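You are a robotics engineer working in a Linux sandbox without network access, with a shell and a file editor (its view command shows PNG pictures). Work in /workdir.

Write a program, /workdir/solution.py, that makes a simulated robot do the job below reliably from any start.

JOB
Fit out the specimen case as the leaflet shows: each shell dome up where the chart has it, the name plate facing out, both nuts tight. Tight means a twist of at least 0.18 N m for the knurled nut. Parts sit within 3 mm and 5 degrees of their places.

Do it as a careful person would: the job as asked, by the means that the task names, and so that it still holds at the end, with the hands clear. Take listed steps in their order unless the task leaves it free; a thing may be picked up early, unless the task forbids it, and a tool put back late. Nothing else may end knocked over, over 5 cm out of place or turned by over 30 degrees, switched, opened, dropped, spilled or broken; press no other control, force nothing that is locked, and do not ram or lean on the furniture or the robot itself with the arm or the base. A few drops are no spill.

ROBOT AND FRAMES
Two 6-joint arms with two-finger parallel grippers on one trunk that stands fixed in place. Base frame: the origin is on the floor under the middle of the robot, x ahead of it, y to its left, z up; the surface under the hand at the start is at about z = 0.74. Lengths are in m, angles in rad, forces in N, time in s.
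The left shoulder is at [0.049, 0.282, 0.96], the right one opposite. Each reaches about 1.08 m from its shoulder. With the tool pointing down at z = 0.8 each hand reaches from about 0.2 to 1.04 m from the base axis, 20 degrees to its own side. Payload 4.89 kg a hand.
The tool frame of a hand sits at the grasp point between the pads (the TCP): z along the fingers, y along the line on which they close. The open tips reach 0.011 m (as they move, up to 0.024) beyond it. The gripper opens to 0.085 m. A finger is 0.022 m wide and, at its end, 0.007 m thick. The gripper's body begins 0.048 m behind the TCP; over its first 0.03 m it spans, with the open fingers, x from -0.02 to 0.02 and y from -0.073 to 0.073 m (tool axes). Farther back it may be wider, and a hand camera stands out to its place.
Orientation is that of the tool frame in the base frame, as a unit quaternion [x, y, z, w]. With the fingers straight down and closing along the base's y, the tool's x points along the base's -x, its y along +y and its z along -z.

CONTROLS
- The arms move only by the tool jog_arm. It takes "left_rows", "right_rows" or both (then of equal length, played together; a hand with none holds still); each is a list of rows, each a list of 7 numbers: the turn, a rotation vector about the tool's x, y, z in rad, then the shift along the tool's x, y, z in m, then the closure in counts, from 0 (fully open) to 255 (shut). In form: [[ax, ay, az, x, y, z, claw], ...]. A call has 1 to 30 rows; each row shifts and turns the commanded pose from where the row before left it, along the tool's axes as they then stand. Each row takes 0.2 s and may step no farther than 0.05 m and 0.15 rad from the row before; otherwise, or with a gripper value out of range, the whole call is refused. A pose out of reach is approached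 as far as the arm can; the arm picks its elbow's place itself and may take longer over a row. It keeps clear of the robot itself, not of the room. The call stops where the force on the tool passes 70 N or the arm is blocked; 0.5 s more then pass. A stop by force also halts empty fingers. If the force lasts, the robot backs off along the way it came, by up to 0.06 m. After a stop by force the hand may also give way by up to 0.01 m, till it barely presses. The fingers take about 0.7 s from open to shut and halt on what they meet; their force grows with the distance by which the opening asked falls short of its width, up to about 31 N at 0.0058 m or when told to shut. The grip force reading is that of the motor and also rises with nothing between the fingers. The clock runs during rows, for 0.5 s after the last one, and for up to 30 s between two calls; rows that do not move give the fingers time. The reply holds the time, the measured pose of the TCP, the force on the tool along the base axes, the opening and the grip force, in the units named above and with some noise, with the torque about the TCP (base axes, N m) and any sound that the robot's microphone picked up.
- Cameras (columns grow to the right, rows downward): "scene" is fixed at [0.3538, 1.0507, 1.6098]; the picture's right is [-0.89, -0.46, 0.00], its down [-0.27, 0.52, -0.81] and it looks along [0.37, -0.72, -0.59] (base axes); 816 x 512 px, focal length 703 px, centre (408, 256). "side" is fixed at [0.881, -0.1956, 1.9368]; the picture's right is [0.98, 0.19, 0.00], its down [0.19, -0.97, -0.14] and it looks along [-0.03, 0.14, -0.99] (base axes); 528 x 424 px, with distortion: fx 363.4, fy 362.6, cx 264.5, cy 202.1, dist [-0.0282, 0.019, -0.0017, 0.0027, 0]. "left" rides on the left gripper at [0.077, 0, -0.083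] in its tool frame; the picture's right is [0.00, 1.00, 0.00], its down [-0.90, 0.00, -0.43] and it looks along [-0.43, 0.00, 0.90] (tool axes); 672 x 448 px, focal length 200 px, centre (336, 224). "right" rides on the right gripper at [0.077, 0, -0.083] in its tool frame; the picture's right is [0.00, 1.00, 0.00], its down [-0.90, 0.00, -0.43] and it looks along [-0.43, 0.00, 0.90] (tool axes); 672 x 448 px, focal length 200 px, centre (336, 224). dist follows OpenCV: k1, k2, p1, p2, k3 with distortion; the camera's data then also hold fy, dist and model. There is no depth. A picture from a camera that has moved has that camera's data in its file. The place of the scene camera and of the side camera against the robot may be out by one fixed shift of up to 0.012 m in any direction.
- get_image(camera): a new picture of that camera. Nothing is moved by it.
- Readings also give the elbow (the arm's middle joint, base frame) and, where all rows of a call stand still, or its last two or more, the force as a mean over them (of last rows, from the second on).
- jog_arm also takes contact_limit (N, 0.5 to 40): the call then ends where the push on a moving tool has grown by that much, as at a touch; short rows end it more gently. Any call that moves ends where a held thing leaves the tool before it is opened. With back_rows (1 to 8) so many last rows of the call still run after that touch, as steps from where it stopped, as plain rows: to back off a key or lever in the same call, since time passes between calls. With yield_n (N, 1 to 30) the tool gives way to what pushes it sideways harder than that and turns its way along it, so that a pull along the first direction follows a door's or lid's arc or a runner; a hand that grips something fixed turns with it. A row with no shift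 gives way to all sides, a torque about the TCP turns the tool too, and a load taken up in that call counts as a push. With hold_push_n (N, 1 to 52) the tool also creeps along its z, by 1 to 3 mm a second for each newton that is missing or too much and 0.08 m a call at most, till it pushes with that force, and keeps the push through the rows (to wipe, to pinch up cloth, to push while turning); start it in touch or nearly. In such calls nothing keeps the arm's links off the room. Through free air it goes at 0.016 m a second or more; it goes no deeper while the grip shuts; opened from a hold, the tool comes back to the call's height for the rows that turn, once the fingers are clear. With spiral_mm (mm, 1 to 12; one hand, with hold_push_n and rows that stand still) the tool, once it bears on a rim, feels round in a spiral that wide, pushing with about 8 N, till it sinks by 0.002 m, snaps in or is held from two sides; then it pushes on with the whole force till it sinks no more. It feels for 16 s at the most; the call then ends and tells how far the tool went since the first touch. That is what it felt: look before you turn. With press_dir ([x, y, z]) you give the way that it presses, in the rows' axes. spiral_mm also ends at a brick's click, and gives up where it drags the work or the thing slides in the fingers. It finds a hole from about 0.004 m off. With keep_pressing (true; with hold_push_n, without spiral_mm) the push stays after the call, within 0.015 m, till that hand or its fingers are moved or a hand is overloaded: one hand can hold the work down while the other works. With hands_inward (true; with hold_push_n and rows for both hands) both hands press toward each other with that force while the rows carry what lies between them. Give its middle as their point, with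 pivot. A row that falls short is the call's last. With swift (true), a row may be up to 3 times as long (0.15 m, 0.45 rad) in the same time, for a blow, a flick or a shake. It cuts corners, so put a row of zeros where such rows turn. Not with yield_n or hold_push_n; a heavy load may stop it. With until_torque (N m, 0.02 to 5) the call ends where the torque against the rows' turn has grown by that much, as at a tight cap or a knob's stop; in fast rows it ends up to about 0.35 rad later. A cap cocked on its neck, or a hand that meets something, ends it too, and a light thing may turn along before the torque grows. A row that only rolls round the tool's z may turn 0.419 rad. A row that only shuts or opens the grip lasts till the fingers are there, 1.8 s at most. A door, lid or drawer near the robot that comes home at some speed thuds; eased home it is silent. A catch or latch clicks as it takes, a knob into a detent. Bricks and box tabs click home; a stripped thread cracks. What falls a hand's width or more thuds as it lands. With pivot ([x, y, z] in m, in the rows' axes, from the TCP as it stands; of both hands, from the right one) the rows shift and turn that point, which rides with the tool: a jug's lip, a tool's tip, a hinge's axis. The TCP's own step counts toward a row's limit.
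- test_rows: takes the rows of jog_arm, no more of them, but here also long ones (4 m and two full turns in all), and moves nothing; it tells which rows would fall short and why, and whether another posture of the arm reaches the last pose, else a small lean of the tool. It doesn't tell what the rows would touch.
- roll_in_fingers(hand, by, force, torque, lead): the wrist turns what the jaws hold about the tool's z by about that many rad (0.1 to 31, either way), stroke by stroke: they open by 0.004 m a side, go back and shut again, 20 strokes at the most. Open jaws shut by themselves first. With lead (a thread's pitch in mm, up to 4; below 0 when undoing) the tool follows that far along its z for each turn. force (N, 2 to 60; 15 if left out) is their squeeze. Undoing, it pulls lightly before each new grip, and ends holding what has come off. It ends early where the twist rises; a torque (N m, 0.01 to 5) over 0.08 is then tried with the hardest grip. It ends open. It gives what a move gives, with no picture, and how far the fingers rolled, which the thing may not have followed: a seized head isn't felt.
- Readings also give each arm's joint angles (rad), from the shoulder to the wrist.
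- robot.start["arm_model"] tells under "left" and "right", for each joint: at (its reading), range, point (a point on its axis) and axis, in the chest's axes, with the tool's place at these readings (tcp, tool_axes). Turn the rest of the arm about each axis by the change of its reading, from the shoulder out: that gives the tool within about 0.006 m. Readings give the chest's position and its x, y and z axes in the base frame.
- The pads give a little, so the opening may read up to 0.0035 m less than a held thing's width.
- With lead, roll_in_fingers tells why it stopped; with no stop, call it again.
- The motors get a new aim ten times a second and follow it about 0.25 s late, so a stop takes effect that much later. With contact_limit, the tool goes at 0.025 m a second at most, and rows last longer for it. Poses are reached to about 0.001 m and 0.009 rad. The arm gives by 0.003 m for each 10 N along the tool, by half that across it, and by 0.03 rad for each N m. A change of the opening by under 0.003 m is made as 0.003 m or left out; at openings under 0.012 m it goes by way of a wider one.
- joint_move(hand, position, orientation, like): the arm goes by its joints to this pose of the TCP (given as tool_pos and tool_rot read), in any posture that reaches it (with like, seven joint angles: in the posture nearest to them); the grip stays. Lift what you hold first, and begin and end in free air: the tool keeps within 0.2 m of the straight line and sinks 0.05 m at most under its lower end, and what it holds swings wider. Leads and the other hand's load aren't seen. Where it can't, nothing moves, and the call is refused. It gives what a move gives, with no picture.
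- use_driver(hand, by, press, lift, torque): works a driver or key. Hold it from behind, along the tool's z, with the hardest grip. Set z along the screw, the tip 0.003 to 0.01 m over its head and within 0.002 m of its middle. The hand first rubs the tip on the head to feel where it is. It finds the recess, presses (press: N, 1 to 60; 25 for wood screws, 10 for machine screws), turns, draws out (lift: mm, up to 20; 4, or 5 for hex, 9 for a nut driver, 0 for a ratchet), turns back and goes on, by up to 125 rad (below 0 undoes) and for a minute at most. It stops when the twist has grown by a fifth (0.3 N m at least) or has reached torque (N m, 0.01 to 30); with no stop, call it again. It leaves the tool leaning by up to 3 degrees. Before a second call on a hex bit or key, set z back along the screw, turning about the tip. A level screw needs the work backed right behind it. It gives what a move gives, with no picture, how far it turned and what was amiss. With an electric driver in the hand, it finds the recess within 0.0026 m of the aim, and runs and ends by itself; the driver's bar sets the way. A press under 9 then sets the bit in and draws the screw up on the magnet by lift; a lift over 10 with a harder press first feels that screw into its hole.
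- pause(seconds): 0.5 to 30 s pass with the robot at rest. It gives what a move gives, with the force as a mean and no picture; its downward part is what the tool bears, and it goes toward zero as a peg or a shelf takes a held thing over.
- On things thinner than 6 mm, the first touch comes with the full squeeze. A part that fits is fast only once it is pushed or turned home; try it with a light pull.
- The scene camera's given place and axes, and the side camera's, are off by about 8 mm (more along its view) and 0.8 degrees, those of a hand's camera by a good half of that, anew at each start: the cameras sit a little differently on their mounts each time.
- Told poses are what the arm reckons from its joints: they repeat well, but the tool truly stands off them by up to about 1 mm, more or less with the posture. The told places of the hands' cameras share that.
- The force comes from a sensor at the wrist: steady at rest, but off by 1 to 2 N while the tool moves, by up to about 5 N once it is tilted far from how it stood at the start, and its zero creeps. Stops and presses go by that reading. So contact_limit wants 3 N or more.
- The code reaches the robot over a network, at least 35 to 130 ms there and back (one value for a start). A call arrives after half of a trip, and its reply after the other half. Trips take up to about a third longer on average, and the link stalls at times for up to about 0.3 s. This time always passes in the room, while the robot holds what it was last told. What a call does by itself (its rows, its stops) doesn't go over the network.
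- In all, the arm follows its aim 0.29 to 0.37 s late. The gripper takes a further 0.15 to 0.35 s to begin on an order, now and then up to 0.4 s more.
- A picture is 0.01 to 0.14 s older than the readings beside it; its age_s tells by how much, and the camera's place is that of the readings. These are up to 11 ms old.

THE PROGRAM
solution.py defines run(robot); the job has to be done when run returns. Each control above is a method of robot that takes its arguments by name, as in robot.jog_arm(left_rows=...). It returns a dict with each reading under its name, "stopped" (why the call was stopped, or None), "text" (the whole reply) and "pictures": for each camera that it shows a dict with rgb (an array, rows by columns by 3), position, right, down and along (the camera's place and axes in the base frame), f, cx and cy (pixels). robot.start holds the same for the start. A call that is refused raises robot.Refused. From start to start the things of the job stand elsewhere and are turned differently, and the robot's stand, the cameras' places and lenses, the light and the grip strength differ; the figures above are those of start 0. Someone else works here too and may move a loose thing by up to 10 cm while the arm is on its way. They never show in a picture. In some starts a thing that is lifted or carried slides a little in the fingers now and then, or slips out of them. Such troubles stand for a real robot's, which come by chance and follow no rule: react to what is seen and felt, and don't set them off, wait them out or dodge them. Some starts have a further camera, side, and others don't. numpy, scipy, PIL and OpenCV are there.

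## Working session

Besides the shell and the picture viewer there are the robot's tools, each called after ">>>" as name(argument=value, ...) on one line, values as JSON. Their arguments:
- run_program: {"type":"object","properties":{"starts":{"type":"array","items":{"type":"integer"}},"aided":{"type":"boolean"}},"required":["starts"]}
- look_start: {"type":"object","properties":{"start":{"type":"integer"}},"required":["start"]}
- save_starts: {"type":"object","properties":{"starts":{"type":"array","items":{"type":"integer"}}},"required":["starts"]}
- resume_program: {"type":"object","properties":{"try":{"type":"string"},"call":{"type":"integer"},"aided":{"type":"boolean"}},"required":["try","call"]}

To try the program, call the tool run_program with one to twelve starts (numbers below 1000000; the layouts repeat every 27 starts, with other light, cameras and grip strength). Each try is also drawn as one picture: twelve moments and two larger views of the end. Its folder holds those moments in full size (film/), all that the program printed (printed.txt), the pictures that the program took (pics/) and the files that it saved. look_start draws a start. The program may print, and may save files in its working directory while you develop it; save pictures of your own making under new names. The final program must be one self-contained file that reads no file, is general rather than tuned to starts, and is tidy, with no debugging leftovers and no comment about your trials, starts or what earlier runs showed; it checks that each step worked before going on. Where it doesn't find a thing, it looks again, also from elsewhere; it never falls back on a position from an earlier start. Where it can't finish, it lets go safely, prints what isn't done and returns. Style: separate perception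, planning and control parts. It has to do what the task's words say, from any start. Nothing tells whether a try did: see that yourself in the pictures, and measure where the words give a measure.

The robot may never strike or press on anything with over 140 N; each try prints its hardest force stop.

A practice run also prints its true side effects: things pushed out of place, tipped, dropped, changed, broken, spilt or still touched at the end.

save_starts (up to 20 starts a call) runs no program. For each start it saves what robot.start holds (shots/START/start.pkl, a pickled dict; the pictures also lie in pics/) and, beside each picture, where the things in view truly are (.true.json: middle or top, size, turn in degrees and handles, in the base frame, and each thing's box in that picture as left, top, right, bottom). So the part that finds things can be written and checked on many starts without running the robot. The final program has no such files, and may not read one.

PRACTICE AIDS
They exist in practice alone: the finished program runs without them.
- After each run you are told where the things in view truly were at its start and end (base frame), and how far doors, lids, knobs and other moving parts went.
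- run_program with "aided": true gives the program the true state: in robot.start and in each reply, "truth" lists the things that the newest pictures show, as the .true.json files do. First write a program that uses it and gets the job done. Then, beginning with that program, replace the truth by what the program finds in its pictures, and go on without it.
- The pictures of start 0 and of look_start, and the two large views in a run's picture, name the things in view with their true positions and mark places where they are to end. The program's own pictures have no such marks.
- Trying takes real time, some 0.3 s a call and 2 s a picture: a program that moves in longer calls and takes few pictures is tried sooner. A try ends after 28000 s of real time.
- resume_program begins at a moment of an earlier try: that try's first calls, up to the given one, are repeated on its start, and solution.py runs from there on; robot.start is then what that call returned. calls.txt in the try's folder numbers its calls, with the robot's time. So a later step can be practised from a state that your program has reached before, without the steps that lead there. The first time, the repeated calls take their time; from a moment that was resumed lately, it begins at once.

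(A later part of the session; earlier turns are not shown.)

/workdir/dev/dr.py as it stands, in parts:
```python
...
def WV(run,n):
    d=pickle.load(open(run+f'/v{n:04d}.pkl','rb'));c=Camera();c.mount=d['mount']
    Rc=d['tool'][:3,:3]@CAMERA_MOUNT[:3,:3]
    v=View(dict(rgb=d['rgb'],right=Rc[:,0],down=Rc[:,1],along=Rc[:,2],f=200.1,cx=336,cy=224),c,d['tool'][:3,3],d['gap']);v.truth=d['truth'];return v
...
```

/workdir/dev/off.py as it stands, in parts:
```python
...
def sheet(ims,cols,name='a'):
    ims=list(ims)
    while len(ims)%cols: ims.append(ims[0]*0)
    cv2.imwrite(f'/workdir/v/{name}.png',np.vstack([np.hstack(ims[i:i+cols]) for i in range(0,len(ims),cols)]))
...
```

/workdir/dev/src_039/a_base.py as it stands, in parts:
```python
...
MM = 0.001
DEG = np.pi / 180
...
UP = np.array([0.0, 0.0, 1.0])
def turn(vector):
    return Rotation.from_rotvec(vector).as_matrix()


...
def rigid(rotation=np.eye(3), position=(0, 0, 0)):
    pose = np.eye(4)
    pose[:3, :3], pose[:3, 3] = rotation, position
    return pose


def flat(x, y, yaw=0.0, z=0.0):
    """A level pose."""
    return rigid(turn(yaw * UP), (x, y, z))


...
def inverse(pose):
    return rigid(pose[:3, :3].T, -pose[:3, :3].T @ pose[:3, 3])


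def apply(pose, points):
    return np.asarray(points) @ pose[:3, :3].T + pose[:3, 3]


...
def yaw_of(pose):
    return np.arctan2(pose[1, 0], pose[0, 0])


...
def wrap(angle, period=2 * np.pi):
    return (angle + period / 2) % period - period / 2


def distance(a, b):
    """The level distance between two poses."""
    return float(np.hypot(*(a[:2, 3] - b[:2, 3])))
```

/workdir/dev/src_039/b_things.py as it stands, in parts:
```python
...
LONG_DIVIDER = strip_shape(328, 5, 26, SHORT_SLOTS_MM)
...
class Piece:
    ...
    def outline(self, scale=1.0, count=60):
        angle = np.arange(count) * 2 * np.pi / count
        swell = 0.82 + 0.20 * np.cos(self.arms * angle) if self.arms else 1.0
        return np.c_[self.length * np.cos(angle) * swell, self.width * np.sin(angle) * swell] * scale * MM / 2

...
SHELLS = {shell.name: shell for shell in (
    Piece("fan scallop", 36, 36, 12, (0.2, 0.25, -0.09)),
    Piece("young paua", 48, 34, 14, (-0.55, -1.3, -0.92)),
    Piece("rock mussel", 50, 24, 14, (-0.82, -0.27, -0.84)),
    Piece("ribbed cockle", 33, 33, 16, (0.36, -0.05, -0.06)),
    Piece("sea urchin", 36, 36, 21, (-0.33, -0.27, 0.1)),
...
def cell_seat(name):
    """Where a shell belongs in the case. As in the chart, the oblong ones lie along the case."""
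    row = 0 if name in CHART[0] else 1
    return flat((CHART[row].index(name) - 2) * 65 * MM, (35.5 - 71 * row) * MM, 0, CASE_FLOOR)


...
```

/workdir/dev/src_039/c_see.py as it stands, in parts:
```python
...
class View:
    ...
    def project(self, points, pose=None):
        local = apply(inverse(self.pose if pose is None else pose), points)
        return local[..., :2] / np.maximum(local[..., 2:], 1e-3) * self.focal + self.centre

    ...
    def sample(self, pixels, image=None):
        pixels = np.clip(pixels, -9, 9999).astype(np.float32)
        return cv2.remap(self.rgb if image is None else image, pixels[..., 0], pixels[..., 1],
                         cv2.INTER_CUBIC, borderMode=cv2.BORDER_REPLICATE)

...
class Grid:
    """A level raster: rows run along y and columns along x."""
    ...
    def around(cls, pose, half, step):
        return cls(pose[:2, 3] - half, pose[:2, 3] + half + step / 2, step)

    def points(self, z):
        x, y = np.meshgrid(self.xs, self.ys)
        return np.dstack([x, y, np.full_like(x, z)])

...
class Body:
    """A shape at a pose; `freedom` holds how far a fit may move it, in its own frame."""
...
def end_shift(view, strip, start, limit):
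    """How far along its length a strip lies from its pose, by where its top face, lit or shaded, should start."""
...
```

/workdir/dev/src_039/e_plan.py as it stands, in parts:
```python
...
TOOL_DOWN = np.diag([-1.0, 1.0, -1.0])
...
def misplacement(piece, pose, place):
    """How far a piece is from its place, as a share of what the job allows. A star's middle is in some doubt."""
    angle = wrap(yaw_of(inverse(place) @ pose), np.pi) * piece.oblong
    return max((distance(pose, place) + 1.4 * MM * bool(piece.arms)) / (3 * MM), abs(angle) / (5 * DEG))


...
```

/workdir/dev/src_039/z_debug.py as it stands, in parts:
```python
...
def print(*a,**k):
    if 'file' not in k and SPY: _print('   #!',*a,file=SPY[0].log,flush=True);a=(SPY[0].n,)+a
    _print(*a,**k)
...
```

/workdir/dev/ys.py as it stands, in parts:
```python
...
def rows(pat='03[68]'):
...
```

```bash
cd /workdir/dev; grep -n "star" ../runs/039_start252/log.txt | cut -c1-220 | tail -12; echo; grep -n "paua" ../runs/039_start253/log.txt | cut -c1-220 | tail -14; sed -n 280,412p src/e_plan.py
```

```text
96:   # found False fan scallop (922.0 272.0 740.0 yaw 0.00) young paua (784.0 458.0 740.0 yaw 0.00) rock mussel (748.0 322.0 740.0 yaw 0.00) ribbed cockle (996.0 258.0 740.0 yaw 0.00) sea urchin (916.0 206.0 740.0 yaw 0
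334:   # sight cushion star 0.02 (904.1 341.9 740.0 yaw 45.96) 0.80 in case (-396.3 205.3 0.0 yaw 134.02) TRUE (-395.4 205.1 0.0 yaw -10.93) tilt 0
353:   # sight cushion star 0.02 (679.9 -128.5 748.0 yaw -2.54) 0.97 in case (66.3 -34.3 8.0 yaw 85.52) TRUE (67.9 -33.3 8.0 yaw 13.06) tilt 0
369:   # sight cushion star 0.02 (680.3 -128.1 748.0 yaw -2.58) 0.98 in case (66.0 -34.0 8.0 yaw 85.46) TRUE (66.9 -33.4 8.0 yaw 13.04) tilt 0
385:   # sight cushion star 0.02 (678.5 -127.6 748.0 yaw 69.05) 0.99 in case (65.8 -34.9 8.0 yaw 157.18) TRUE (67.3 -34.5 8.0 yaw 13.14) tilt 0
386:   # DONE placing the cushion star
739:   # sight cushion star 0.02 (680.5 -128.4 748.0 yaw -2.37) 0.97 in case (65.7 -34.8 8.0 yaw 85.40) TRUE (67.4 -34.4 8.0 yaw 12.76) tilt 0
740:   # DONE checking the cushion star

96:   # found False fan scallop (672.0 506.0 740.0 yaw 0.00) young paua (816.0 392.0 740.0 yaw 0.00) rock mussel (748.0 516.0 740.0 yaw 0.00) ribbed cockle (946.0 274.0 740.0 yaw 0.00) sea urchin (864.0 522.0 740.0 yaw 0
604:   # sight young paua 0.02 (809.0 385.7 740.0 yaw 43.21) 1.31 in case (-314.6 104.4 0.0 yaw 130.87) TRUE (-314.9 104.4 0.0 yaw -49.34) tilt 0
623:   # sight young paua 0.02 (747.2 134.7 748.0 yaw 90.46) 1.32 in case (-66.2 34.3 8.0 yaw 177.94) TRUE (-65.5 34.1 8.0 yaw -0.51) tilt 0
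624:   # DONE placing the young paua
968:   # sight young paua 0.02 (748.1 134.1 748.0 yaw 87.61) 1.27 in case (-66.0 33.9 8.0 yaw 174.96) TRUE (-65.9 33.9 8.0 yaw -0.65) tilt 0
979:   # sight young paua 0.02 (750.1 133.7 748.0 yaw 86.30) 1.26 in case (-65.4 36.2 8.0 yaw 173.66) TRUE (-64.7 36.1 8.0 yaw -0.64) tilt 0
995:   # sight young paua 0.02 (751.7 133.4 748.0 yaw 93.21) 1.26 in case (-65.4 36.9 8.0 yaw -179.40) TRUE (-65.0 36.3 8.0 yaw 4.39) tilt 0
996:   # DONE checking the young paua
    return next(rigid(position=point) for point in points[np.argsort(-merit)]
                if all(reaches_upright(side, rigid(position=point + (0.02, 0, 0))) for side in sides))


def studs_in_reach(case, nuts):
    """The place to which the case has to be drawn for the right hand to reach both studs, as far as there is room."""
    for _ in range(12):
        nearer = shifted(case, (-5 * MM, 0, 0))
        if (all(reaches_upright("right", shifted(case @ seat, (0.012, 0, 0))) for seat in SEAT_NUTS)
                or nearer[0, 3] < 0.695 or clearance(apply(nearer, CASE.points), nuts).min() < 5 * MM):
            break
        case = nearer
    return case


MOST_LEAN, LAYING_LEAN = 45 * DEG, 72 * DEG


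def turning_grip(shell, pose, obstacles):
    """The left tool on the rim of an overturned shell, leaning so that laying the hand over rights it; or None."""
    tilt = tilt_of(pose)
    lean = np.clip(tilt - LAYING_LEAN - 20 * DEG, 0, MOST_LEAN)
    if tilt < 150 * DEG:
        yaws = wrap(np.arctan2(-pose[1, 2], -pose[0, 2]) + np.array([0, -15, 15]) * DEG)
    else:
        yaws = sorted(wrap(yaw_of(pose) + np.r_[closing_yaws(shell), closing_yaws(shell) + np.pi]), key=abs)
    low = max(pose[2, 3] - TABLE - 8 * MM * np.cos(lean) - FINGER_HALF_WIDTH * np.sin(lean), 1.5 * MM)
    sweep = [(-0.18 * np.sin(lean), 0, 0), (-0.12 * np.sin(lean), 0, 0), (-0.02, 0.04, 0), (-0.02, -0.04, 0)]
    best, most = None, 0.015
    for yaw in yaws:
        frame = flat(*pose[:2, 3], yaw, TABLE)
        tool = frame @ grip_at(8 * MM * np.sin(lean), 0, low, 0, lean, shell.width * MM)
        room = min(clearance(apply(frame, sweep), obstacles).min(), 0.035)
        if room > most and all(within_reach("left", raised(tool, height)) for height in (0, 0.06)):
            best, most = tool, room
    return best


def laying_pose(near, obstacles):
    """The left tool laid over to its own side, camera up, with the fingertips on the table where there is room."""
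    points = Grid((0.76, 0.3), (0.86, 0.5), 0.01).points(TABLE).reshape(-1, 3)
    room = np.min([clearance(points + (0, y, 0), obstacles) for y in np.arange(0, 0.3, 0.03)], axis=0)
    x, y, _ = points[np.argmax(np.minimum(room, 0.09) - 0.03 * np.linalg.norm(points - near[:3, 3], axis=1))]
    return grip_at(x, y, TABLE, 90 * DEG, -LAYING_LEAN, 0.03)


def lane_to(goal, start, case):
    """Poses that lead round the back of the case to the goal, so that a load passes over little of what is fitted."""
    frame = squared(case)
    (x0, y0, _), (x1, y1, _) = apply(inverse(frame), [start[:3, 3], goal[:3, 3]])
    outside = abs(x0) > 0.184
    corners = [(np.sign(x0) * 0.245, 0.14)] * int(outside and y0 < 0.14) + [(x1, 0.14)] * int(outside or y0 > 0.08)
    return [shifted(goal, frame[:3, :2] @ (x - x1, y - y1)) for x, y in corners]


def filling_order(case, pieces):
    """The row nearer to the robot comes first, from the right. Far shells wait until their way is clear."""
    def rank(shell):
        x, y, _ = (inverse(squared(case)) @ case @ cell_seat(shell.name))[:3, 3]
        return shell in pieces and least_lean("left", pieces[shell].pose) > 0, y > 0, -x

    return sorted(SHELLS.values(), key=rank)


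OVER_FRONT_WALL = flat(0, -76 * MM, 0, CASE_TOP + 0.009)


def plate_by_corner(x, y, z, lean):
    """The name plate in the frame of the case, by a lower corner that dips and that is tipped toward the wall."""
    return rigid(turn((4 * DEG, 0, 0)) @ turn((0, lean, 0)), (x, y, z)) @ flat(-30 * MM, 0)


MOST_TORQUE = 0.28


def nut_torque(squeeze):
    """Well over the twist that counts as tight, but under that at which fingers of this strength slip."""
    return float(np.clip(0.0105 * squeeze, 0.2, MOST_TORQUE))


def spiral(pose, radius, sink):
    """A way that rubs round the pose in widening turns, sinks meanwhile, and ends in the middle."""
    shares = np.sqrt(np.arange(1, 41) / 40)
    turns = [(radius * k * np.cos(6 * np.pi * k), radius * k * np.sin(6 * np.pi * k), -sink * k * k) for k in shares]
    return [shifted(pose, shift) for shift in turns] + [raised(pose, -sink)]


def between(start, end, share):
    """A pose on the way; the yaw goes the plain way, never round the back."""
    yaws = tool_yaw(start), tool_yaw(end)
    first, last = (turn(-yaw * UP) @ pose[:3, :3] for yaw, pose in zip(yaws, (start, end)))
    rotation = turn((yaws[0] + share * (yaws[1] - yaws[0])) * UP) @ first @ turn(share * turn_vector(first.T @ last))
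    return rigid(rotation, start[:3, 3] + share * (end[:3, 3] - start[:3, 3]))


def way_through(poses, step):
    """The poses, with more between them, so that no step is longer than the rows of a jog may be."""
    way = [poses[0]]
    for start, end in zip(poses, poses[1:]):
        angle = abs(tool_yaw(end) - tool_yaw(start)) + np.arccos(np.clip(start[:3, 2] @ end[:3, 2], -1, 1))
        count = int(max(np.linalg.norm(end[:3, 3] - start[:3, 3]) / step, angle / min(0.14, 4 * step))) + 1
        way += [between(start, end, (k + 1) / count) for k in range(count)]
    return way


def over_the_top(side, start, end, z=CLEAR_Z):
    """Up, across above all that stands on the table, and down to the end."""
    rise = [pulled_in(side, at_height(start, max(z, start[2, 3])))]
    if start[2, 3] < z and distance(start, rise[0]) > 0:
        rise.insert(0, pulled_in(side, raised(start, 0.02)))
    return rise + [pulled_in(side, at_height(end, max(z, end[2, 3]))), end]


def low_way(side, poses, in_hand, obstacles):
    """A way over the poses along which a small load stays just above what it passes."""
    way = [pulled_in(side, at_height(pose, TABLE + 0.08)) for pose in way_through(poses, 0.02)]
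    points = np.array([(pose @ in_hand)[:3, 3] for pose in way])
    tops = np.max([(body.pose[2, 3] + body.shape.boxes[:, 1, 2].max()) * (clearance(points, [body]) < 0.05)
                   for body in obstacles], axis=0).clip(TABLE + TALLEST_SHELL)
    ramps = (tops - np.linalg.norm(points[:, None, :2] - points[:, :2], axis=2)).max(axis=1)
    return [raised(pose, z + 0.008 - point[2]) for pose, z, point in zip(way, ramps, points)]


def misplacement(piece, pose, place):
    """How far a piece is from its place, as a share of what the job allows. A star's middle is in some doubt."""
    angle = wrap(yaw_of(inverse(place) @ pose), np.pi) * piece.oblong
    return max((distance(pose, place) + 1.4 * MM * bool(piece.arms)) / (3 * MM), abs(angle) / (5 * DEG))


def levelled(pose):
    return flat(pose[0, 3], pose[1, 3], yaw_of(pose), pose[2, 3])
```

```bash
cd /workdir/dev; cat check.py | head -60; cat ys.py | head -50; sed -n 960,996p ../runs/039_start253/log.txt | cut -c1-150 | grep -v jog_arm; sed -n 120,187p src/b_things.py
```

```text
# python3 check.py 027  -> errors of the parts against their seats, from the logged truth
from off import *
for run in sorted(glob.glob(f'/workdir/runs/{sys.argv[1]}*')):
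    for which in sys.argv[2:] or ['final']:
        try: T=json.load(open(run+f'/{which}.json'))
        except Exception: print(run[-9:],'none');continue
        if not T: continue
        P=lambda t: flat(*t['centre'][:2],t['yaw']*DEG,t['foot_top_z'][0])
        c=[t for t in T if t['name']=='specimen case'][0];C=P(c)@flat(0,3*MM)
        sh=[np.array(t['centre'][:2]) for t in T if t['name']=='short divider']
        sh=[p for p in sh if np.hypot(*(p-C[:2,3]))<.11]
        if len(sh)==4:
            u=C[:2,0];sh.sort(key=lambda p:p@u);d=(sh[3]-sh[0])*3+(sh[2]-sh[1]);C=flat(*(np.mean(sh,0)+C[:2,3])/2,np.arctan2(d[1],d[0])*.5+.5*(yaw_of(C) if abs(yaw_of(C))<3 else 0),TABLE)
        out=[]
        for t in T:
            o=inverse(C)@P(t)
            if t['name'] in SHELLS:
                o=inverse(cell_seat(t['name']))@o;e=np.hypot(*o[:2,3])/MM;y=wrap(yaw_of(o),np.pi)/DEG
                out.append('%s %.1f'%(t['name'].split()[1][:4]+('T' if 'turban' in t['name'] else ''),e)+('/%d'%round(y) if SHELLS[t['name']].oblong else '')+('!' if e>3 or SHELLS[t['name']].oblong and abs(y)>5 else '')+(' tilt%s'%t['tilt'] if t['tilt'] else ''))
            elif t['name']!='specimen case':
                seats={'long divider':[SEAT_LONG],'short divider':SEAT_SHORTS,'name plate':[SEAT_PLATE]}[t['name']]
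                e=min(np.linalg.norm((inverse(s)@o)[:3,3]) for s in seats)/MM
                if e>2 or t['tilt']: out.append('%s %.1f tilt %s!'%(t['name'],e,t['tilt']))
        print(run.split('_')[-1][5:],' '.join(out))
from dr import *
def rows(pat='03[68]'):
    R=[]
    for run in sorted(glob.glob(f'/workdir/runs/{pat}_*')):
        seen={}
        if '238' in run: continue
        for l in open(run+'/log.txt'):
            m=re.match(r'(\d+) get_image (\w+)',l)
            if m and m[2]!='scene': last=int(m[1])
            m=re.match(r'\s+# sight (.*?) 0.02 \((\S+) (\S+) (\S+) yaw (\S+)\) (\S+) in case \((\S+) (\S+) (\S+) yaw (\S+)\) TRUE \((\S+) (\S+) (\S+) yaw (\S+)\) tilt (\S+)',l)
            if m and float(m[6])>.5 and abs(float(m[9])-8)<1 and abs(float(m[7]))<160 and float(m[15])<3:
                v=[float(x) for x in m.groups()[1:]];k=seen[m[1]]=seen.get(m[1],-1)+1
                world=flat(v[0]*MM,v[1]*MM,v[3]*DEG,v[2]*MM);loc=flat(v[5]*MM,v[6]*MM,v[8]*DEG,v[7]*MM)
                R.append(dict(run=run,n=last,name=m[1],k=k,world=world,loc=loc,true=flat(v[9]*MM,v[10]*MM,v[12]*DEG,v[11]*MM),case=world@inverse(loc)))
    return R
if __name__=='__main__':
    R=rows()
    for name,s in SHELLS.items():
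        A=[r for r in R if r['name']==name]
        if not A: continue
        seat=cell_seat(name)
        e=np.array([distance(r['loc'],r['true']) for r in A])/MM;p=np.array([distance(r['true'],seat) for r in A if r['k']==0])/MM
        print(name,len(A),'sight rms %.1f max %.1f'%(np.sqrt((e**2).mean()),e.max()),'first placing',np.sort(np.round(p,1))[-6:],'rms %.1f'%np.sqrt((p**2).mean()))
        if s.oblong:
            print('   yaw sight err',np.sort(np.round([wrap(yaw_of(r['loc'])-yaw_of(r['true']),np.pi)/DEG for r in A]).astype(int)))
            print('   first true/seen',' '.join('%d/%d'%(round(wrap(yaw_of(r['true']),np.pi)/DEG),round(wrap(yaw_of(r['loc']),np.pi)/DEG)) for r in A if r['k']==0))
664 get_image right
   # refit case False (717.1 66.5 740.3 yaw -87.30) 0.89 185 moved 0.61
   # sight rock mussel 0.02 (753.3 67.6 748.0 yaw 92.09) 1.05 in case (0.6 36.2 8.0 yaw 179.38) TRUE (1.2 35.8 8.0 yaw 179.30) tilt 0
   # DONE checking the rock mussel
666 get_image right
   # refit case False (717.2 66.6 740.3 yaw -87.35) 0.89 208 moved 0.09
   # sight young paua 0.02 (748.1 134.1 748.0 yaw 87.61) 1.27 in case (-66.0 33.9 8.0 yaw 174.96) TRUE (-65.9 33.9 8.0 yaw -0.65) tilt 0
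   # down width 34.00 opening 35.00 room -0.65 high 5.61 yaw 87.61
674 get_image right
   # refit case False (716.9 66.7 740.1 yaw -87.36) 0.93 208 moved 0.32
   # sight young paua 0.02 (750.1 133.7 748.0 yaw 86.30) 1.26 in case (-65.4 36.2 8.0 yaw 173.66) TRUE (-64.7 36.1 8.0 yaw -0.64) tilt 0
   # down width 34.00 opening 35.00 room 0.13 high 0.53 yaw 86.30
   # gap 33.30
   # put 3.82 33.30
685 get_image right
   # refit case False (717.7 66.4 740.3 yaw -87.39) 0.88 211 moved 0.85
   # sight young paua 0.02 (751.7 133.4 748.0 yaw 93.21) 1.26 in case (-65.4 36.9 8.0 yaw -179.40) TRUE (-65.0 36.3 8.0 yaw 4.39) tilt 0
   # DONE checking the young paua
    length: float
    width: float
    height: float
    colour: tuple
    arms: int = 0

    @property
    def oblong(self):
        return self.length > 1.2 * self.width

    @property
    def bulk(self):
        return solid((-self.length / 2, self.length / 2, -self.length / 2, self.length / 2, self.height))

    def outline(self, scale=1.0, count=60):
        angle = np.arange(count) * 2 * np.pi / count
        swell = 0.82 + 0.20 * np.cos(self.arms * angle) if self.arms else 1.0
        return np.c_[self.length * np.cos(angle) * swell, self.width * np.sin(angle) * swell] * scale * MM / 2

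    def dome(self):
        """Points all over a shell, whose outline shrinks toward the top."""
        return np.vstack([np.c_[self.outline(np.cos(angle), 30), np.full(30, self.height * MM * np.sin(angle))]
                          for angle in np.linspace(0, 85, 7) * DEG])


SHELLS = {shell.name: shell for shell in (
    Piece("fan scallop", 36, 36, 12, (0.2, 0.25, -0.09)),
    Piece("young paua", 48, 34, 14, (-0.55, -1.3, -0.92)),
    Piece("rock mussel", 50, 24, 14, (-0.82, -0.27, -0.84)),
    Piece("ribbed cockle", 33, 33, 16, (0.36, -0.05, -0.06)),
    Piece("sea urchin", 36, 36, 21, (-0.33, -0.27, 0.1)),
    Piece("spotted cowrie", 40, 27, 19, (-0.7, 0.21, 0.38)),
    Piece("turban snail", 32, 32, 24, (-1.25, -0.06, -0.02)),
    Piece("violet snail", 31, 31, 21, (-0.42, 0.27, -0.64)),
    Piece("cushion star", 42, 42, 12, (-0.38, 0.42, 0.8), arms=5),
    Piece("wedge clam", 44, 29, 14, (0.0, -0.02, 0.62)))}

NUTS = [Piece(f"{which} nut", 26, 26, 15.5, (-0.3, 0.35, 1.2)) for which in ("first", "second")]

# The chart, as seen from the front of the case: back row, then front row.
CHART = (("fan scallop", "young paua", "rock mussel", "ribbed cockle", "sea urchin"),
         ("spotted cowrie", "turban snail", "violet snail", "cushion star", "wedge clam"))


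def cell_seat(name):
    """Where a shell belongs in the case. As in the chart, the oblong ones lie along the case."""
    row = 0 if name in CHART[0] else 1
    return flat((CHART[row].index(name) - 2) * 65 * MM, (35.5 - 71 * row) * MM, 0, CASE_FLOOR)


def nearest_cell(pose):
    """The middle of the cell in which a pose lies; both are in the frame of the case."""
    return rigid(position=min(map(cell_seat, SHELLS), key=lambda seat: distance(seat, pose))[:3, 3])


def solid(*blocks):
    """The room that a thing takes up, as blocks (x0, x1, y0, y1, height) in mm."""
    boxes = [[(x0, y0, 0), (x1, y1, height)] for x0, x1, y0, y1, height in blocks]
    return Shape(np.zeros((0, 3)), np.zeros((0, 3)), np.array(boxes) * MM)


CASE_BULK = solid((-184, 184, -82, 82, 38), (-34, 34, -87, -82, 34))
STUDS_BULK = solid((-187, -161, -13, 13, 54), (161, 187, -13, 13, 54))
LID_BULK = solid((-182, 182, -78, 78, 25))
LID_RELIEF = solid((-182, 182, -78, 78, 4), (-182, 182, -78, -67, 8), (-182, 182, 67, 78, 8),
                   (-11, 11, -11, 11, 25), (-182, -166, -8, 8, 20), (166, 182, -8, 8, 20))
RACK_BULK = solid((-100, 150, -180, 25, 8))
FINGER_BULK = solid((-11, 11, -7, 7, 60))
```

```bash
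cd /workdir/dev; cat > t20.py <<'E'
from dr import *
run='/workdir/runs/039_start253';ims=[]
for n,p in ((666,(748.1,134.1,87.61)),(674,(750.1,133.7,86.3)),(685,(751.7,133.4,93.21))):
    v=WV(run,n);pose=flat(p[0]*MM,p[1]*MM,p[2]*DEG,.748);sh=SHELLS['young paua']
    g=Grid.around(pose,.04,.16*MM);px=v.project(g.points(.748+.3*.014));im=v.sample(px)[...,::-1].clip(0,255).astype(np.uint8).copy()
    for q in apply(pose,np.c_[sh.outline(1,60),np.zeros(60)]): cv2.circle(im,tuple(np.round((q[:2]-g.low)/g.step).astype(int)),1,(0,0,255),-1)
    ims.append(im)
sheet(ims,3)
E
python3 t20.py; python3 - <<'E'
import sys; sys.path.insert(0,'/workdir/dev')
import os; os.chdir('/workdir/dev')
s=open('ys.py').read().replace("R=rows()","R=rows('039')")
exec(s)
E
```

```text
fan scallop 23 sight rms 0.7 max 1.3 first placing [1.1 1.7 2.  2.  2.1 2.3] rms 1.6
young paua 24 sight rms 0.8 max 1.7 first placing [0.9 0.9 1.2 1.3 1.4 1.5] rms 1.0
   yaw sight err [-6 -4 -4 -2 -2 -1 -1 -1 -1 -1 -1 -1 -1  0  0  0  0  0  0  1  1  1  1  1]
   first true/seen 1/-1 -1/1 0/-1 0/1 1/1 -1/-2 -3/-3 1/0 0/0 1/0 0/0
rock mussel 22 sight rms 0.8 max 1.6 first placing [1.4 1.6 1.6 1.7 1.9 1.9] rms 1.4
   yaw sight err [-1 -1 -1 -1  0  0  0  0  0  0  0  0  1  1  1  1  1  1  1  1  2  3]
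   first true/seen 0/1 1/0 0/-1 0/1 -3/-3 -1/-1 0/0 -1/0 2/1 1/1 0/1
ribbed cockle 23 sight rms 1.1 max 3.2 first placing [1.1 1.3 1.6 1.6 2.1 2.1] rms 1.3
sea urchin 22 sight rms 0.8 max 1.4 first placing [1.  1.1 1.2 1.4 1.4 1.8] rms 1.1
spotted cowrie 24 sight rms 0.6 max 0.9 first placing [1.  1.1 1.2 1.3 1.5 2.2] rms 1.2
   yaw sight err [-1 -1 -1 -1 -1 -1  0  0  0  0  0  0  0  0  0  0  0  0  0  0  0  1  2  2]
   first true/seen -3/-4 -4/-4 -1/-1 2/1 1/0 -2/-2 -1/-2 1/3 -1/2 -5/-4 8/7
turban snail 23 sight rms 1.1 max 2.4 first placing [0.8 1.  1.3 1.3 1.9 2.2] rms 1.1
violet snail 22 sight rms 0.7 max 1.6 first placing [1.3 1.4 1.6 1.8 1.8 2.3] rms 1.4
cushion star 28 sight rms 1.7 max 2.8 first placing [1.6 1.6 2.1 2.2 2.8 3.6] rms 2.0
```

View /workdir/v/a.png

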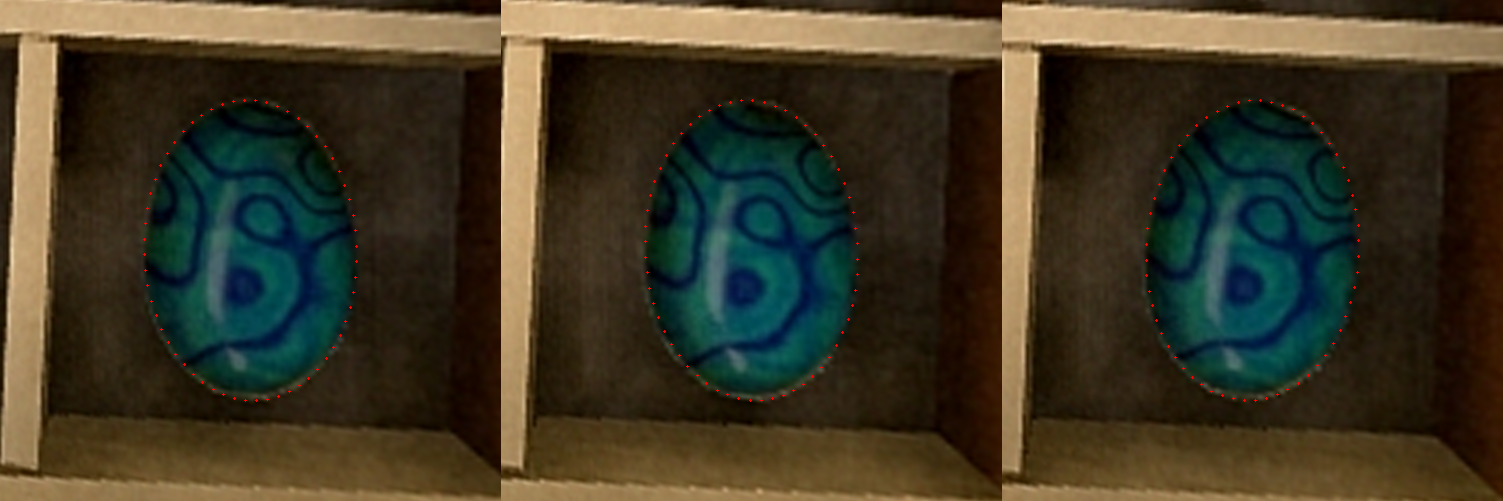

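```bash
cd /workdir/dev; cat > t21.py <<'E'
from dr import *
rows=[]
for run in sorted(glob.glob('/workdir/runs/03[689]_*')):
    if '238' in run: continue
    last={};acc={};stage='p';cur={}
    for l in open(run+'/log.txt'):
        m=re.match(r'\s+# sight (.*?) 0.02 \((\S+) (\S+) (\S+) yaw (\S+)\) (\S+) in case \((\S+) (\S+) (\S+) yaw (\S+)\) TRUE \((\S+) (\S+) (\S+) yaw (\S+)\) tilt (\S+)',l)
        if m and m[1] in SHELLS:
            v=[float(x) for x in m.groups()[1:]]
            loc=flat(v[5]*MM,v[6]*MM,v[8]*DEG);true=flat(v[9]*MM,v[10]*MM,v[12]*DEG)
            last[m[1]]=(loc,true)
            if m[1] in acc:
                a=acc.pop(m[1]);s=SHELLS[m[1]];seat=cell_seat(m[1])
                rows.append((run[-3:],m[1],misplacement(s,a[0],seat),misplacement(s,loc,seat),misplacement(s,a[1],seat)-.467*bool(s.arms),misplacement(s,true,seat)-.467*bool(s.arms),distance(a[1],true)/MM,wrap(yaw_of(true)-yaw_of(a[1]),np.pi)/DEG))
        m=re.match(r'\s+# DONE placing the (.*)',l)
        if m and m[1] in last: acc[m[1]]=last[m[1]]
print(len(rows))
for r in rows:
    if r[3]>.85 or r[5]>.85 or r[6]>1.6 or abs(r[7])>2.5: print(r[0],r[1],'seen %.2f %.2f true %.2f %.2f moved %.1f mm %.1f deg'%r[2:])
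E
python3 t21.py
```

```text
306
212 violet snail seen 0.35 0.41 true 0.68 0.23 moved 1.6 mm -0.1 deg
212 young paua seen 0.24 0.17 true 0.63 0.11 moved 1.7 mm -0.1 deg
212 fan scallop seen 0.66 0.58 true 1.03 0.48 moved 1.9 mm -0.2 deg
213 cushion star seen 0.92 0.97 true 0.82 0.41 moved 1.3 mm -0.4 deg
215 cushion star seen 0.91 0.85 true 1.13 1.14 moved 1.9 mm 0.6 deg
215 turban snail seen 0.23 0.41 true 1.34 1.09 moved 0.8 mm 0.6 deg
215 sea urchin seen 0.39 0.53 true 0.43 0.69 moved 2.2 mm -0.4 deg
215 ribbed cockle seen 0.48 0.43 true 0.41 0.51 moved 2.1 mm -0.4 deg
215 young paua seen 0.48 0.57 true 0.88 0.97 moved 1.5 mm -0.4 deg
217 spotted cowrie seen 0.68 0.97 true 0.88 0.77 moved 0.1 mm -0.5 deg
218 cushion star seen 0.79 0.71 true 0.70 0.68 moved 1.8 mm -0.2 deg
220 cushion star seen 0.77 0.89 true 0.32 0.50 moved 0.6 mm 0.8 deg
220 spotted cowrie seen 0.15 0.20 true 1.15 1.20 moved 1.1 mm -0.3 deg
221 cushion star seen 0.72 0.91 true 0.84 0.57 moved 0.8 mm -0.0 deg
222 cushion star seen 0.65 0.60 true 0.83 0.94 moved 1.4 mm -0.3 deg
223 ribbed cockle seen 0.17 0.09 true 0.46 0.26 moved 2.1 mm 0.6 deg
223 young paua seen 0.24 0.27 true 0.52 0.24 moved 2.1 mm 0.7 deg
235 spotted cowrie seen 0.38 0.30 true 0.38 0.38 moved 1.7 mm 0.6 deg
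237 cushion star seen 0.61 0.63 true 0.94 0.73 moved 1.6 mm -0.2 deg
237 spotted cowrie seen 0.23 0.34 true 0.52 0.26 moved 2.1 mm -0.2 deg
240 cushion star seen 0.89 1.02 true 0.20 0.41 moved 1.4 mm 0.1 deg
240 violet snail seen 0.60 0.65 true 0.97 0.61 moved 2.2 mm 1.1 deg
240 spotted cowrie seen 0.60 0.63 true 0.60 0.63 moved 2.0 mm 0.2 deg
242 spotted cowrie seen 0.63 0.72 true 1.43 1.52 moved 0.5 mm -0.5 deg
242 fan scallop seen 0.31 0.27 true 0.46 0.13 moved 1.6 mm 0.5 deg
243 spotted cowrie seen 0.56 0.67 true 0.76 0.87 moved 0.4 mm -0.5 deg
246 cushion star seen 0.76 0.78 true 0.50 1.00 moved 1.7 mm -0.2 deg
246 spotted cowrie seen 0.56 1.33 true 0.49 0.22 moved 1.1 mm -0.1 deg
246 sea urchin seen 0.13 0.21 true 0.43 0.33 moved 1.7 mm -0.1 deg
249 cushion star seen 0.68 0.69 true 0.75 0.92 moved 0.5 mm -0.2 deg
250 ribbed cockle seen 0.13 0.11 true 0.26 0.38 moved 1.7 mm -0.0 deg
250 fan scallop seen 0.34 0.34 true 0.67 0.54 moved 2.3 mm -0.0 deg
251 rock mussel seen 0.24 0.45 true 0.64 0.91 moved 0.9 mm -0.2 deg
252 cushion star seen 0.80 0.80 true 0.84 0.88 moved 0.1 mm -0.4 deg
252 turban snail seen 0.24 0.28 true 0.72 0.09 moved 1.9 mm -0.4 deg
253 young paua seen 0.57 1.01 true 0.50 0.61 moved 0.4 mm -0.1 deg
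256 ribbed cockle seen 0.42 0.82 true 0.94 1.03 moved 0.7 mm 0.5 deg
257 cushion star seen 0.65 0.66 true 0.47 0.97 moved 1.5 mm -0.2 deg
```

```bash
cd /workdir/dev; cat > t22.py <<'E'
from dr import *
ims=[]
for run in sorted(glob.glob('/workdir/runs/03[6789]_*')):
    n=None;done=False;out=[]
    for l in open(run+'/log.txt'):
        m=re.match(r'(\d+) get_image (\w+)',l)
        if m and m[2]!='scene': n=int(m[1]);side=m[2]
        if 'DONE long divider' in l: break
        m=re.match(r'\s+# part .* grip \((\S+) (\S+) (\S+) yaw (\S+)\)',l)
        if m:
            v=WV(run,n);g=[float(x) for x in m.groups()]
            # tool in strip frame
            lean=0
            tool=rigid(turn((g[3]*DEG-np.pi)*UP)@TOOL_DOWN,np.array(g[:3])*MM)
            tilt=np.arccos(-v.tool[2,2])
            if tilt>.03: continue
            s=Body(LONG_DIVIDER,v.tool@inverse(tool))
            r=[end_shift(v,s,x*MM,12*MM) for x in (-94,-66,-125)]
            out.append('/'.join('-' if e is None else '%.0f'%(e/MM) for e in r))
    print(run[-12:],*out[:4])
E
python3 t22.py; cat src/f_ctl.py
```

```text
036_start212 -0/-/- -0/-/-
036_start213 -0/-/- -0/-/-
036_start214 -0/-/- -0/-/-
036_start215 -0/-/- -0/-/- -0/-/-
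036_start216 -0/-/- -0/-/- -0/-/-
036_start217 -0/-/- -0/-/- -0/-/-
036_start218 -0/-/- 0/-/- -0/-/-
036_start219 -0/-/- -0/-/- -0/-/- -0/-/-
036_start220 -0/-/- -0/-/-
036_start221 -0/-/- -0/-/- -0/-/- -0/-/-
036_start222 -0/-/- 0/-/-
036_start223 -0/-/- -0/-/- -0/-/-
037_start224 -/-1/- -/0/- -/1/- -/1/-
037_start225 -0/-/- -0/-/- -0/-/- 0/-/-
037_start226
037_start227 -0/-/- -0/-/- -0/-/- 11/-7/-
037_start228 -0/-/- -0/-/- 12/-7/- 12/-7/-
037_start229 -0/-/- -0/-/- -0/-/- 12/-7/-
037_start230 -0/-/- -0/-/- 8/-7/- 9/-7/-
037_start231 0/-/- -0/-/- -0/-/- 11/-7/-
037_start232 -0/-/- -0/-/- -0/-/- -0/-/-
037_start233 -/7/7 -/7/- -/3/- -/3/-
037_start234 -0/-/- -0/-/- 8/-7/- 13/-6/-
037_start241 -0/-/- -0/-/- 13/-7/- 13/-7/-
038_start235 -0/-/- 0/-/- 0/-/- 0/-/-
038_start236 -0/-/- -0/-/- -0/-/-
038_start237 -0/-/- -0/-/- -0/-/- -0/-/-
038_start238 -0/-/- -0/-/-
038_start239 -0/-/- -0/-/-
038_start240 -0/-/- 0/-/- 0/-/- 0/-/-
038_start242 -0/-/- 0/-/-
038_start243 -0/-/- -0/-/-
038_start244 -0/-/- -0/-/-
038_start245 -0/-/- -0/-/-
038_start246 -0/-/- 0/-/- 0/-/- 0/-/-
038_start268 -0/-/- -0/-/-
039_start247
039_start248 -0/-/- -0/-/-
039_start249 -0/-/- -0/-/-
039_start250 -0/-/- -0/-/-
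039_start251 -0/-/- -0/-/-
039_start252 -0/-/- -0/-/- -0/-/- -0/-/-
039_start253 -0/-/- -0/-/- -0/-/-
039_start254 -0/-/- -0/-/-
039_start255 -0/-/- -1/-/- -1/-/-
039_start256 -0/-/- -0/-/-
039_start257 -0/-/- -0/-/-
039_start258 -0/-/- -0/-/-
# ======================================================================================
# Control
# ======================================================================================


class Trouble(Exception):
    """A step didn't work."""


class Hand:
    """One arm with its gripper and camera.

    Jogs are relative, so the commanded pose is tracked in `aim`. The body that the fingers hold is the `load`;
    its pose follows the hand until it is let go or lost.
    """

    DEAD_BAND = np.array([0.0007] * 3 + [0.006] * 3)

    def __init__(self, robot, side):
        self.robot, self.side, self.camera = robot, side, Camera()
        self.load = self.last_load = self.in_hand = None
        self._read(robot.start)
        self.aim, self.opening = self.pose, self.gap

    def _read(self, reply):
        rotation = Rotation.from_quat(reply[f"{self.side}_tool_rot"]).as_matrix()
        self.pose = rigid(rotation, reply[f"{self.side}_tool_pos"])
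        self.gap, self.squeeze = reply[f"{self.side}_finger_gap"], reply[f"{self.side}_finger_force"]
        self.joints = reply[f"{self.side}_joint angles"]
        if self.load:
            self.load.pose = self.pose @ self.in_hand
            if not self.pinching or "left the tool" in (reply["stopped"] or ""):
                self.load = None

    def _call(self, control, **arguments):
        """Returns why the call was stopped, or None."""
        try:
            reply = control(**arguments)
        except self.robot.Refused as refusal:
            raise Trouble(f"the robot refused: {refusal}") from refusal
        self._read(reply)
        return reply["stopped"]

    def offset_from(self, pose):
        """The measured pose less the given one: three shifts and three turns, in the base's axes."""
        return np.r_[self.pose[:3, 3] - pose[:3, 3], turn_vector(self.pose[:3, :3] @ pose[:3, :3].T)]

    def _jog(self, way, **options):
        """Plays a way that begins at the aim. Returns why it was stopped, or None."""
        claw = int(np.clip(round((0.0853 - self.opening) / 0.000333), 0, 255))
        steps = [inverse(start) @ end for start, end in zip(way, way[1:])]
        rows = [[*map(float, turn_vector(step[:3, :3])), *map(float, step[:3, 3]), claw] for step in steps]
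        stopped = self._call(self.robot.jog_arm, **{f"{self.side}_rows": rows}, **options)
        aim = way[-1]
        if stopped:
            passed = way_through(way, 0.0005)
            aim = min(passed, key=lambda pose: np.linalg.norm(self.offset_from(pose) * (1, 1, 1, 0.1, 0.1, 0.1)))
        offset = self.offset_from(aim)
        offset -= np.clip(offset, -self.DEAD_BAND, self.DEAD_BAND)
        self.aim = rigid(turn(offset[3:]) @ aim[:3, :3], aim[:3, 3] + offset[:3])
        return stopped

    def move(self, *poses, step=0.04, **options):
        """Goes through the poses in straight lines. Returns why it was stopped, or None."""
        way = way_through([self.aim, *poses], step)[1:]
        for first in range(0, len(way), 28):
            stopped = self._jog([self.aim] + way[first:first + 28], **options)
            if stopped:
                return stopped
        return None

    def go(self, *poses, step=0.04):
        """A move through free air, which nothing should stop."""
        stopped = self.move(*poses, step=step)
        if stopped:
            raise Trouble(f"the {self.side} hand was {stopped}")

    def rise(self, height, step=0.04):
        self.go(raised(self.aim, height), step=step)

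    def travel(self, pose, z=CLEAR_Z, step=0.04):
        self.go(*over_the_top(self.side, self.aim, pose, z), step=step)

    def tool_at(self, place):
        """The pose of the tool that brings its load to that place."""
        return place @ inverse(self.in_hand)

    def carry(self, end, way=None):
        """Takes the load along a way, or else above all that stands on the table, and feels its way down to the end."""
        self.check_hold()
        z = CARRY_Z + end[2, 3] - (end @ self.in_hand)[2, 3]
        self.go(*(way or over_the_top(self.side, self.aim, end, z)[:-1]), step=0.02)
        self.check_hold()
        if np.linalg.norm((end - self.aim)[:3, 3]) > 2 * MM and self.touch(end, 8, 0.005):
            self.rise(0.003)
        self.check_hold()

    def touch(self, pose, limit=4.0, step=0.0025):
        """Feels its way toward the pose. Returns how far short of it the hand ended."""
        stopped = self.move(pose, step=step, contact_limit=limit)
        return float(np.linalg.norm(self.offset_from(pose)[:3])) if stopped else 0.0

    def set_opening(self, opening):
        self.opening = opening
        if self._jog([self.aim, self.aim]):
            self._jog([self.aim, self.aim])

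    @property
    def pinching(self):
        return self.opening == 0 and self.gap > 1.5 * MM

    def grasp(self, body, least, most):
        """Shuts the fingers on a body, whose width between them has to lie within these bounds."""
        self.set_opening(0)
        if not least < self.gap < most:
            self.set_opening(min(self.gap + 0.008, OPEN))
            raise Trouble(f"the {self.side} hand missed its grip")
        self.load = self.last_load = body
        self.in_hand = inverse(self.pose) @ body.pose

    def check_hold(self):
        if not self.load:
            raise Trouble(f"the {self.side} hand lost what it held")

    def load_is_at(self, pose):
        """Corrects the grip by what was seen or felt."""
        self.check_hold()
        self.load.pose, self.in_hand = pose, inverse(self.pose) @ pose

    def screw(self, angle, lead, torque):
        """Turns what the jaws hold, stroke by stroke, and ends open. Returns whether the twist stopped it."""
        self.load = None
        stopped = self._call(self.robot.roll_in_fingers, hand=self.side, by=angle, lead=lead, torque=torque)
        self.aim, self.opening = self.pose, self.gap
        return any(word in (stopped or "") for word in ("torque", "too hard"))

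    def unwind(self):
        """Rolls the upright tool back to yaw 0, the way round that the wrist allows."""
        shares = np.linspace(0, 1, 15) * (self.joints[0] - self.joints[-1])
        self._jog([self.aim @ flat(0, 0, share) for share in shares])

    def look(self):
        picture = self.robot.get_image(camera=self.side)["pictures"][self.side]
        return View(picture, self.camera, self.pose[:3, 3], self.gap)
```

```bash
cd /workdir/dev; for s in 224 233; do grep -n "#" ../runs/037_start$s/log.txt | grep -v "refit\|camera" | cut -c1-190 | sed -n 8,36p; echo; done
```

```text
94:   # found False fan scallop (692.0 350.0 740.0 yaw 0.00) young paua (766.0 166.0 740.0 yaw 0.00) rock mussel (676.0 148.0 740.0 yaw 0.00) ribbed cockle (842.0 262.0 740.0 yaw 0.00) sea u
95:   # DONE search for the shells
99:   # rack fit (829.5 -340.6 748.0 yaw -8.06) 0.87
105:   # DROP 0 16 (756.8 -188.1 804.4 yaw 55.54) in case (89.8 38.8 64.4 yaw 143.20)
119:   # fallen 0 0.50 (781.8 -163.5 803.7 yaw 53.01) tilt [-3.22  0.35  0.01] from (756.8 -188.1 804.4 yaw 55.54)
128:   # part (0.5 0.1 41.3 yaw -0.19) 0.45 74 grip (-0.0 -0.1 32.8 yaw 179.89) tilt [-0.04 -0.15]
133:   # part (0.4 -0.5 33.8 yaw -1.86) 0.71 56 grip (0.1 1.4 15.6 yaw -179.02) tilt [-0.04 -0.25]
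137:   # part (0.6 2.2 33.8 yaw -0.90) 0.71 56 grip (0.1 1.4 15.6 yaw -178.86) tilt [-0.02 -0.22]
141:   # part (0.3 2.1 33.9 yaw -0.88) 0.66 56 grip (0.1 1.4 15.6 yaw -178.83) tilt [ 0.   -0.22]
145:   # part (0.1 2.4 33.9 yaw -0.80) 0.66 56 grip (0.1 1.3 15.6 yaw -178.81) tilt [ 0.03 -0.24]
151:   # left 29.20 grip (0.2 0.9 44.8 yaw -178.86)
155:   # left 28.90 grip (-0.1 1.3 44.5 yaw -178.78)
159:   # left 28.40 grip (0.2 1.1 44.0 yaw -178.78)
160:   #! long: a divider didn't go down into its slots
179:   # fallen 0 0.63 (683.0 -535.1 765.4 yaw 95.84) tilt [-2.66  0.15  0.  ] from (681.9 -509.3 754.8 yaw 94.65)
188:   # part (-11.4 -0.1 42.3 yaw 0.17) 0.59 74 grip (11.5 -0.1 32.8 yaw 179.90) tilt [-0.12 -0.15]
192:   # part (0.5 0.5 42.7 yaw -0.02) 0.96 76 grip (11.5 0.1 32.8 yaw -179.92) tilt [-0.14 -0.14]
197:   # part (-0.4 0.9 34.2 yaw -0.03) 0.91 76 grip (11.3 0.1 32.3 yaw -179.90) tilt [-0.02 -0.24]
201:   # part (-0.3 0.9 34.3 yaw -0.03) 0.97 76 grip (11.3 0.1 32.3 yaw -179.91) tilt [-0.04 -0.24]
205:   # part (-0.4 0.9 34.3 yaw -0.04) 0.96 76 grip (11.3 0.1 32.3 yaw -179.91) tilt [-0.04 -0.24]
209:   # part (0.6 0.4 34.1 yaw -0.00) 0.97 76 grip (11.3 0.1 32.3 yaw -179.93) tilt [-0.07 -0.22]
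214:   # left -0.02 grip (11.4 -0.2 32.3 yaw 180.00)
217:   # DONE long
220:   # rack fit (808.9 -445.1 748.0 yaw -98.07) 0.90
229:   # part (-1.3 0.2 42.2 yaw 0.41) 0.60 48 grip (17.9 -0.3 32.8 yaw 179.43) tilt [ 0.2  -0.28]
234:   # part (-0.3 -0.6 33.9 yaw 0.09) 0.65 48 grip (18.0 -0.4 33.0 yaw 179.34) tilt [-0.07 -0.15]
239:   # left -0.43 grip (17.0 -1.1 32.6 yaw 179.47)
242:   # DONE short 1
245:   # rack fit (850.6 -450.7 748.0 yaw -97.98) 0.89

94:   # found False fan scallop (684.0 154.0 740.0 yaw 0.00) young paua (794.0 146.0 740.0 yaw 0.00) rock mussel (860.0 290.0 740.0 yaw 0.00) ribbed cockle (812.0 374.0 740.0 yaw 0.00) sea u
95:   # DONE search for the shells
99:   # rack fit (829.5 -361.6 748.0 yaw -9.26) 0.90
105:   # DROP 0 9 (794.8 -275.3 803.7 yaw 22.15) in case (166.3 83.4 63.7 yaw 116.92)
119:   # fallen 0 0.53 (827.4 -287.0 773.6 yaw 15.67) tilt [-2.97 -2.45 -0.06] from (794.8 -275.3 803.7 yaw 22.15)
128:   # part (-0.3 -0.2 42.9 yaw 0.01) 0.64 76 grip (0.0 -0.1 32.8 yaw -179.69) tilt [ 0.12 -0.05]
133:   # part (-0.4 3.0 33.4 yaw -0.87) 0.40 62 grip (0.1 -1.2 16.2 yaw -179.66) tilt [ 0.04 -0.27]
137:   # part (0.1 2.6 33.2 yaw -0.98) 0.42 62 grip (0.1 -1.2 16.2 yaw -179.56) tilt [ 0.09 -0.18]
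141:   # part (0.5 3.4 33.2 yaw -0.51) 0.45 62 grip (0.1 -2.1 16.2 yaw 179.96) tilt [ 0.09 -0.14]
145:   # part (-0.1 2.7 32.6 yaw -0.67) 0.45 62 grip (0.1 -2.3 16.2 yaw 179.95) tilt [0.12 0.  ]
151:   # left 29.70 grip (0.4 -2.2 45.9 yaw 179.72)
155:   # left 29.50 grip (-0.1 -1.4 45.7 yaw 179.96)
159:   # left 29.71 grip (-0.4 -1.0 45.9 yaw 179.96)
160:   #! long: a divider didn't go down into its slots
179:   # fallen 0 0.81 (689.7 -497.8 765.6 yaw 87.72) tilt [-1.22 -0.3  -0.  ] from (688.4 -470.9 758.8 yaw 87.62)
188:   # part (-0.1 1.1 41.6 yaw 0.18) 0.75 76 grip (-0.2 0.0 32.8 yaw -179.98) tilt [0.05 0.14]
193:   # part (-0.2 0.7 34.1 yaw 0.24) 0.83 76 grip (-0.3 -0.1 32.0 yaw 179.97) tilt [-0.09  0.13]
198:   # left -0.10 grip (-0.5 0.3 31.9 yaw -179.74)
201:   # DONE long
204:   # rack fit (806.7 -466.2 748.0 yaw -99.17) 0.90
210:   # DROP 1 19 (754.6 -136.5 803.2 yaw -30.13) in case (32.2 19.8 63.2 yaw 61.59)
224:   # fallen 1 0.84 (757.0 -160.5 780.7 yaw -34.98) tilt [ 1.94 -2.54  0.04] from (754.6 -136.5 803.2 yaw -30.13)
227:   # edges 0.00
241:   # part (-1.3 -0.0 41.9 yaw 0.19) 0.88 50 grip (18.6 -0.1 32.8 yaw -179.99) tilt [ 0.07 -0.32]
246:   # part (0.3 -0.4 33.6 yaw 0.09) 0.86 50 grip (18.3 -0.0 31.6 yaw -179.95) tilt [0.02 0.04]
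251:   # left -0.30 grip (19.2 -1.2 31.3 yaw -179.82)
254:   # DONE short 1
258:   # rack fit (848.3 -472.8 748.0 yaw -99.22) 0.93
264:   # DROP 2 19 (756.9 -159.0 805.4 yaw -23.65) in case (54.9 22.5 65.4 yaw 67.90)
```

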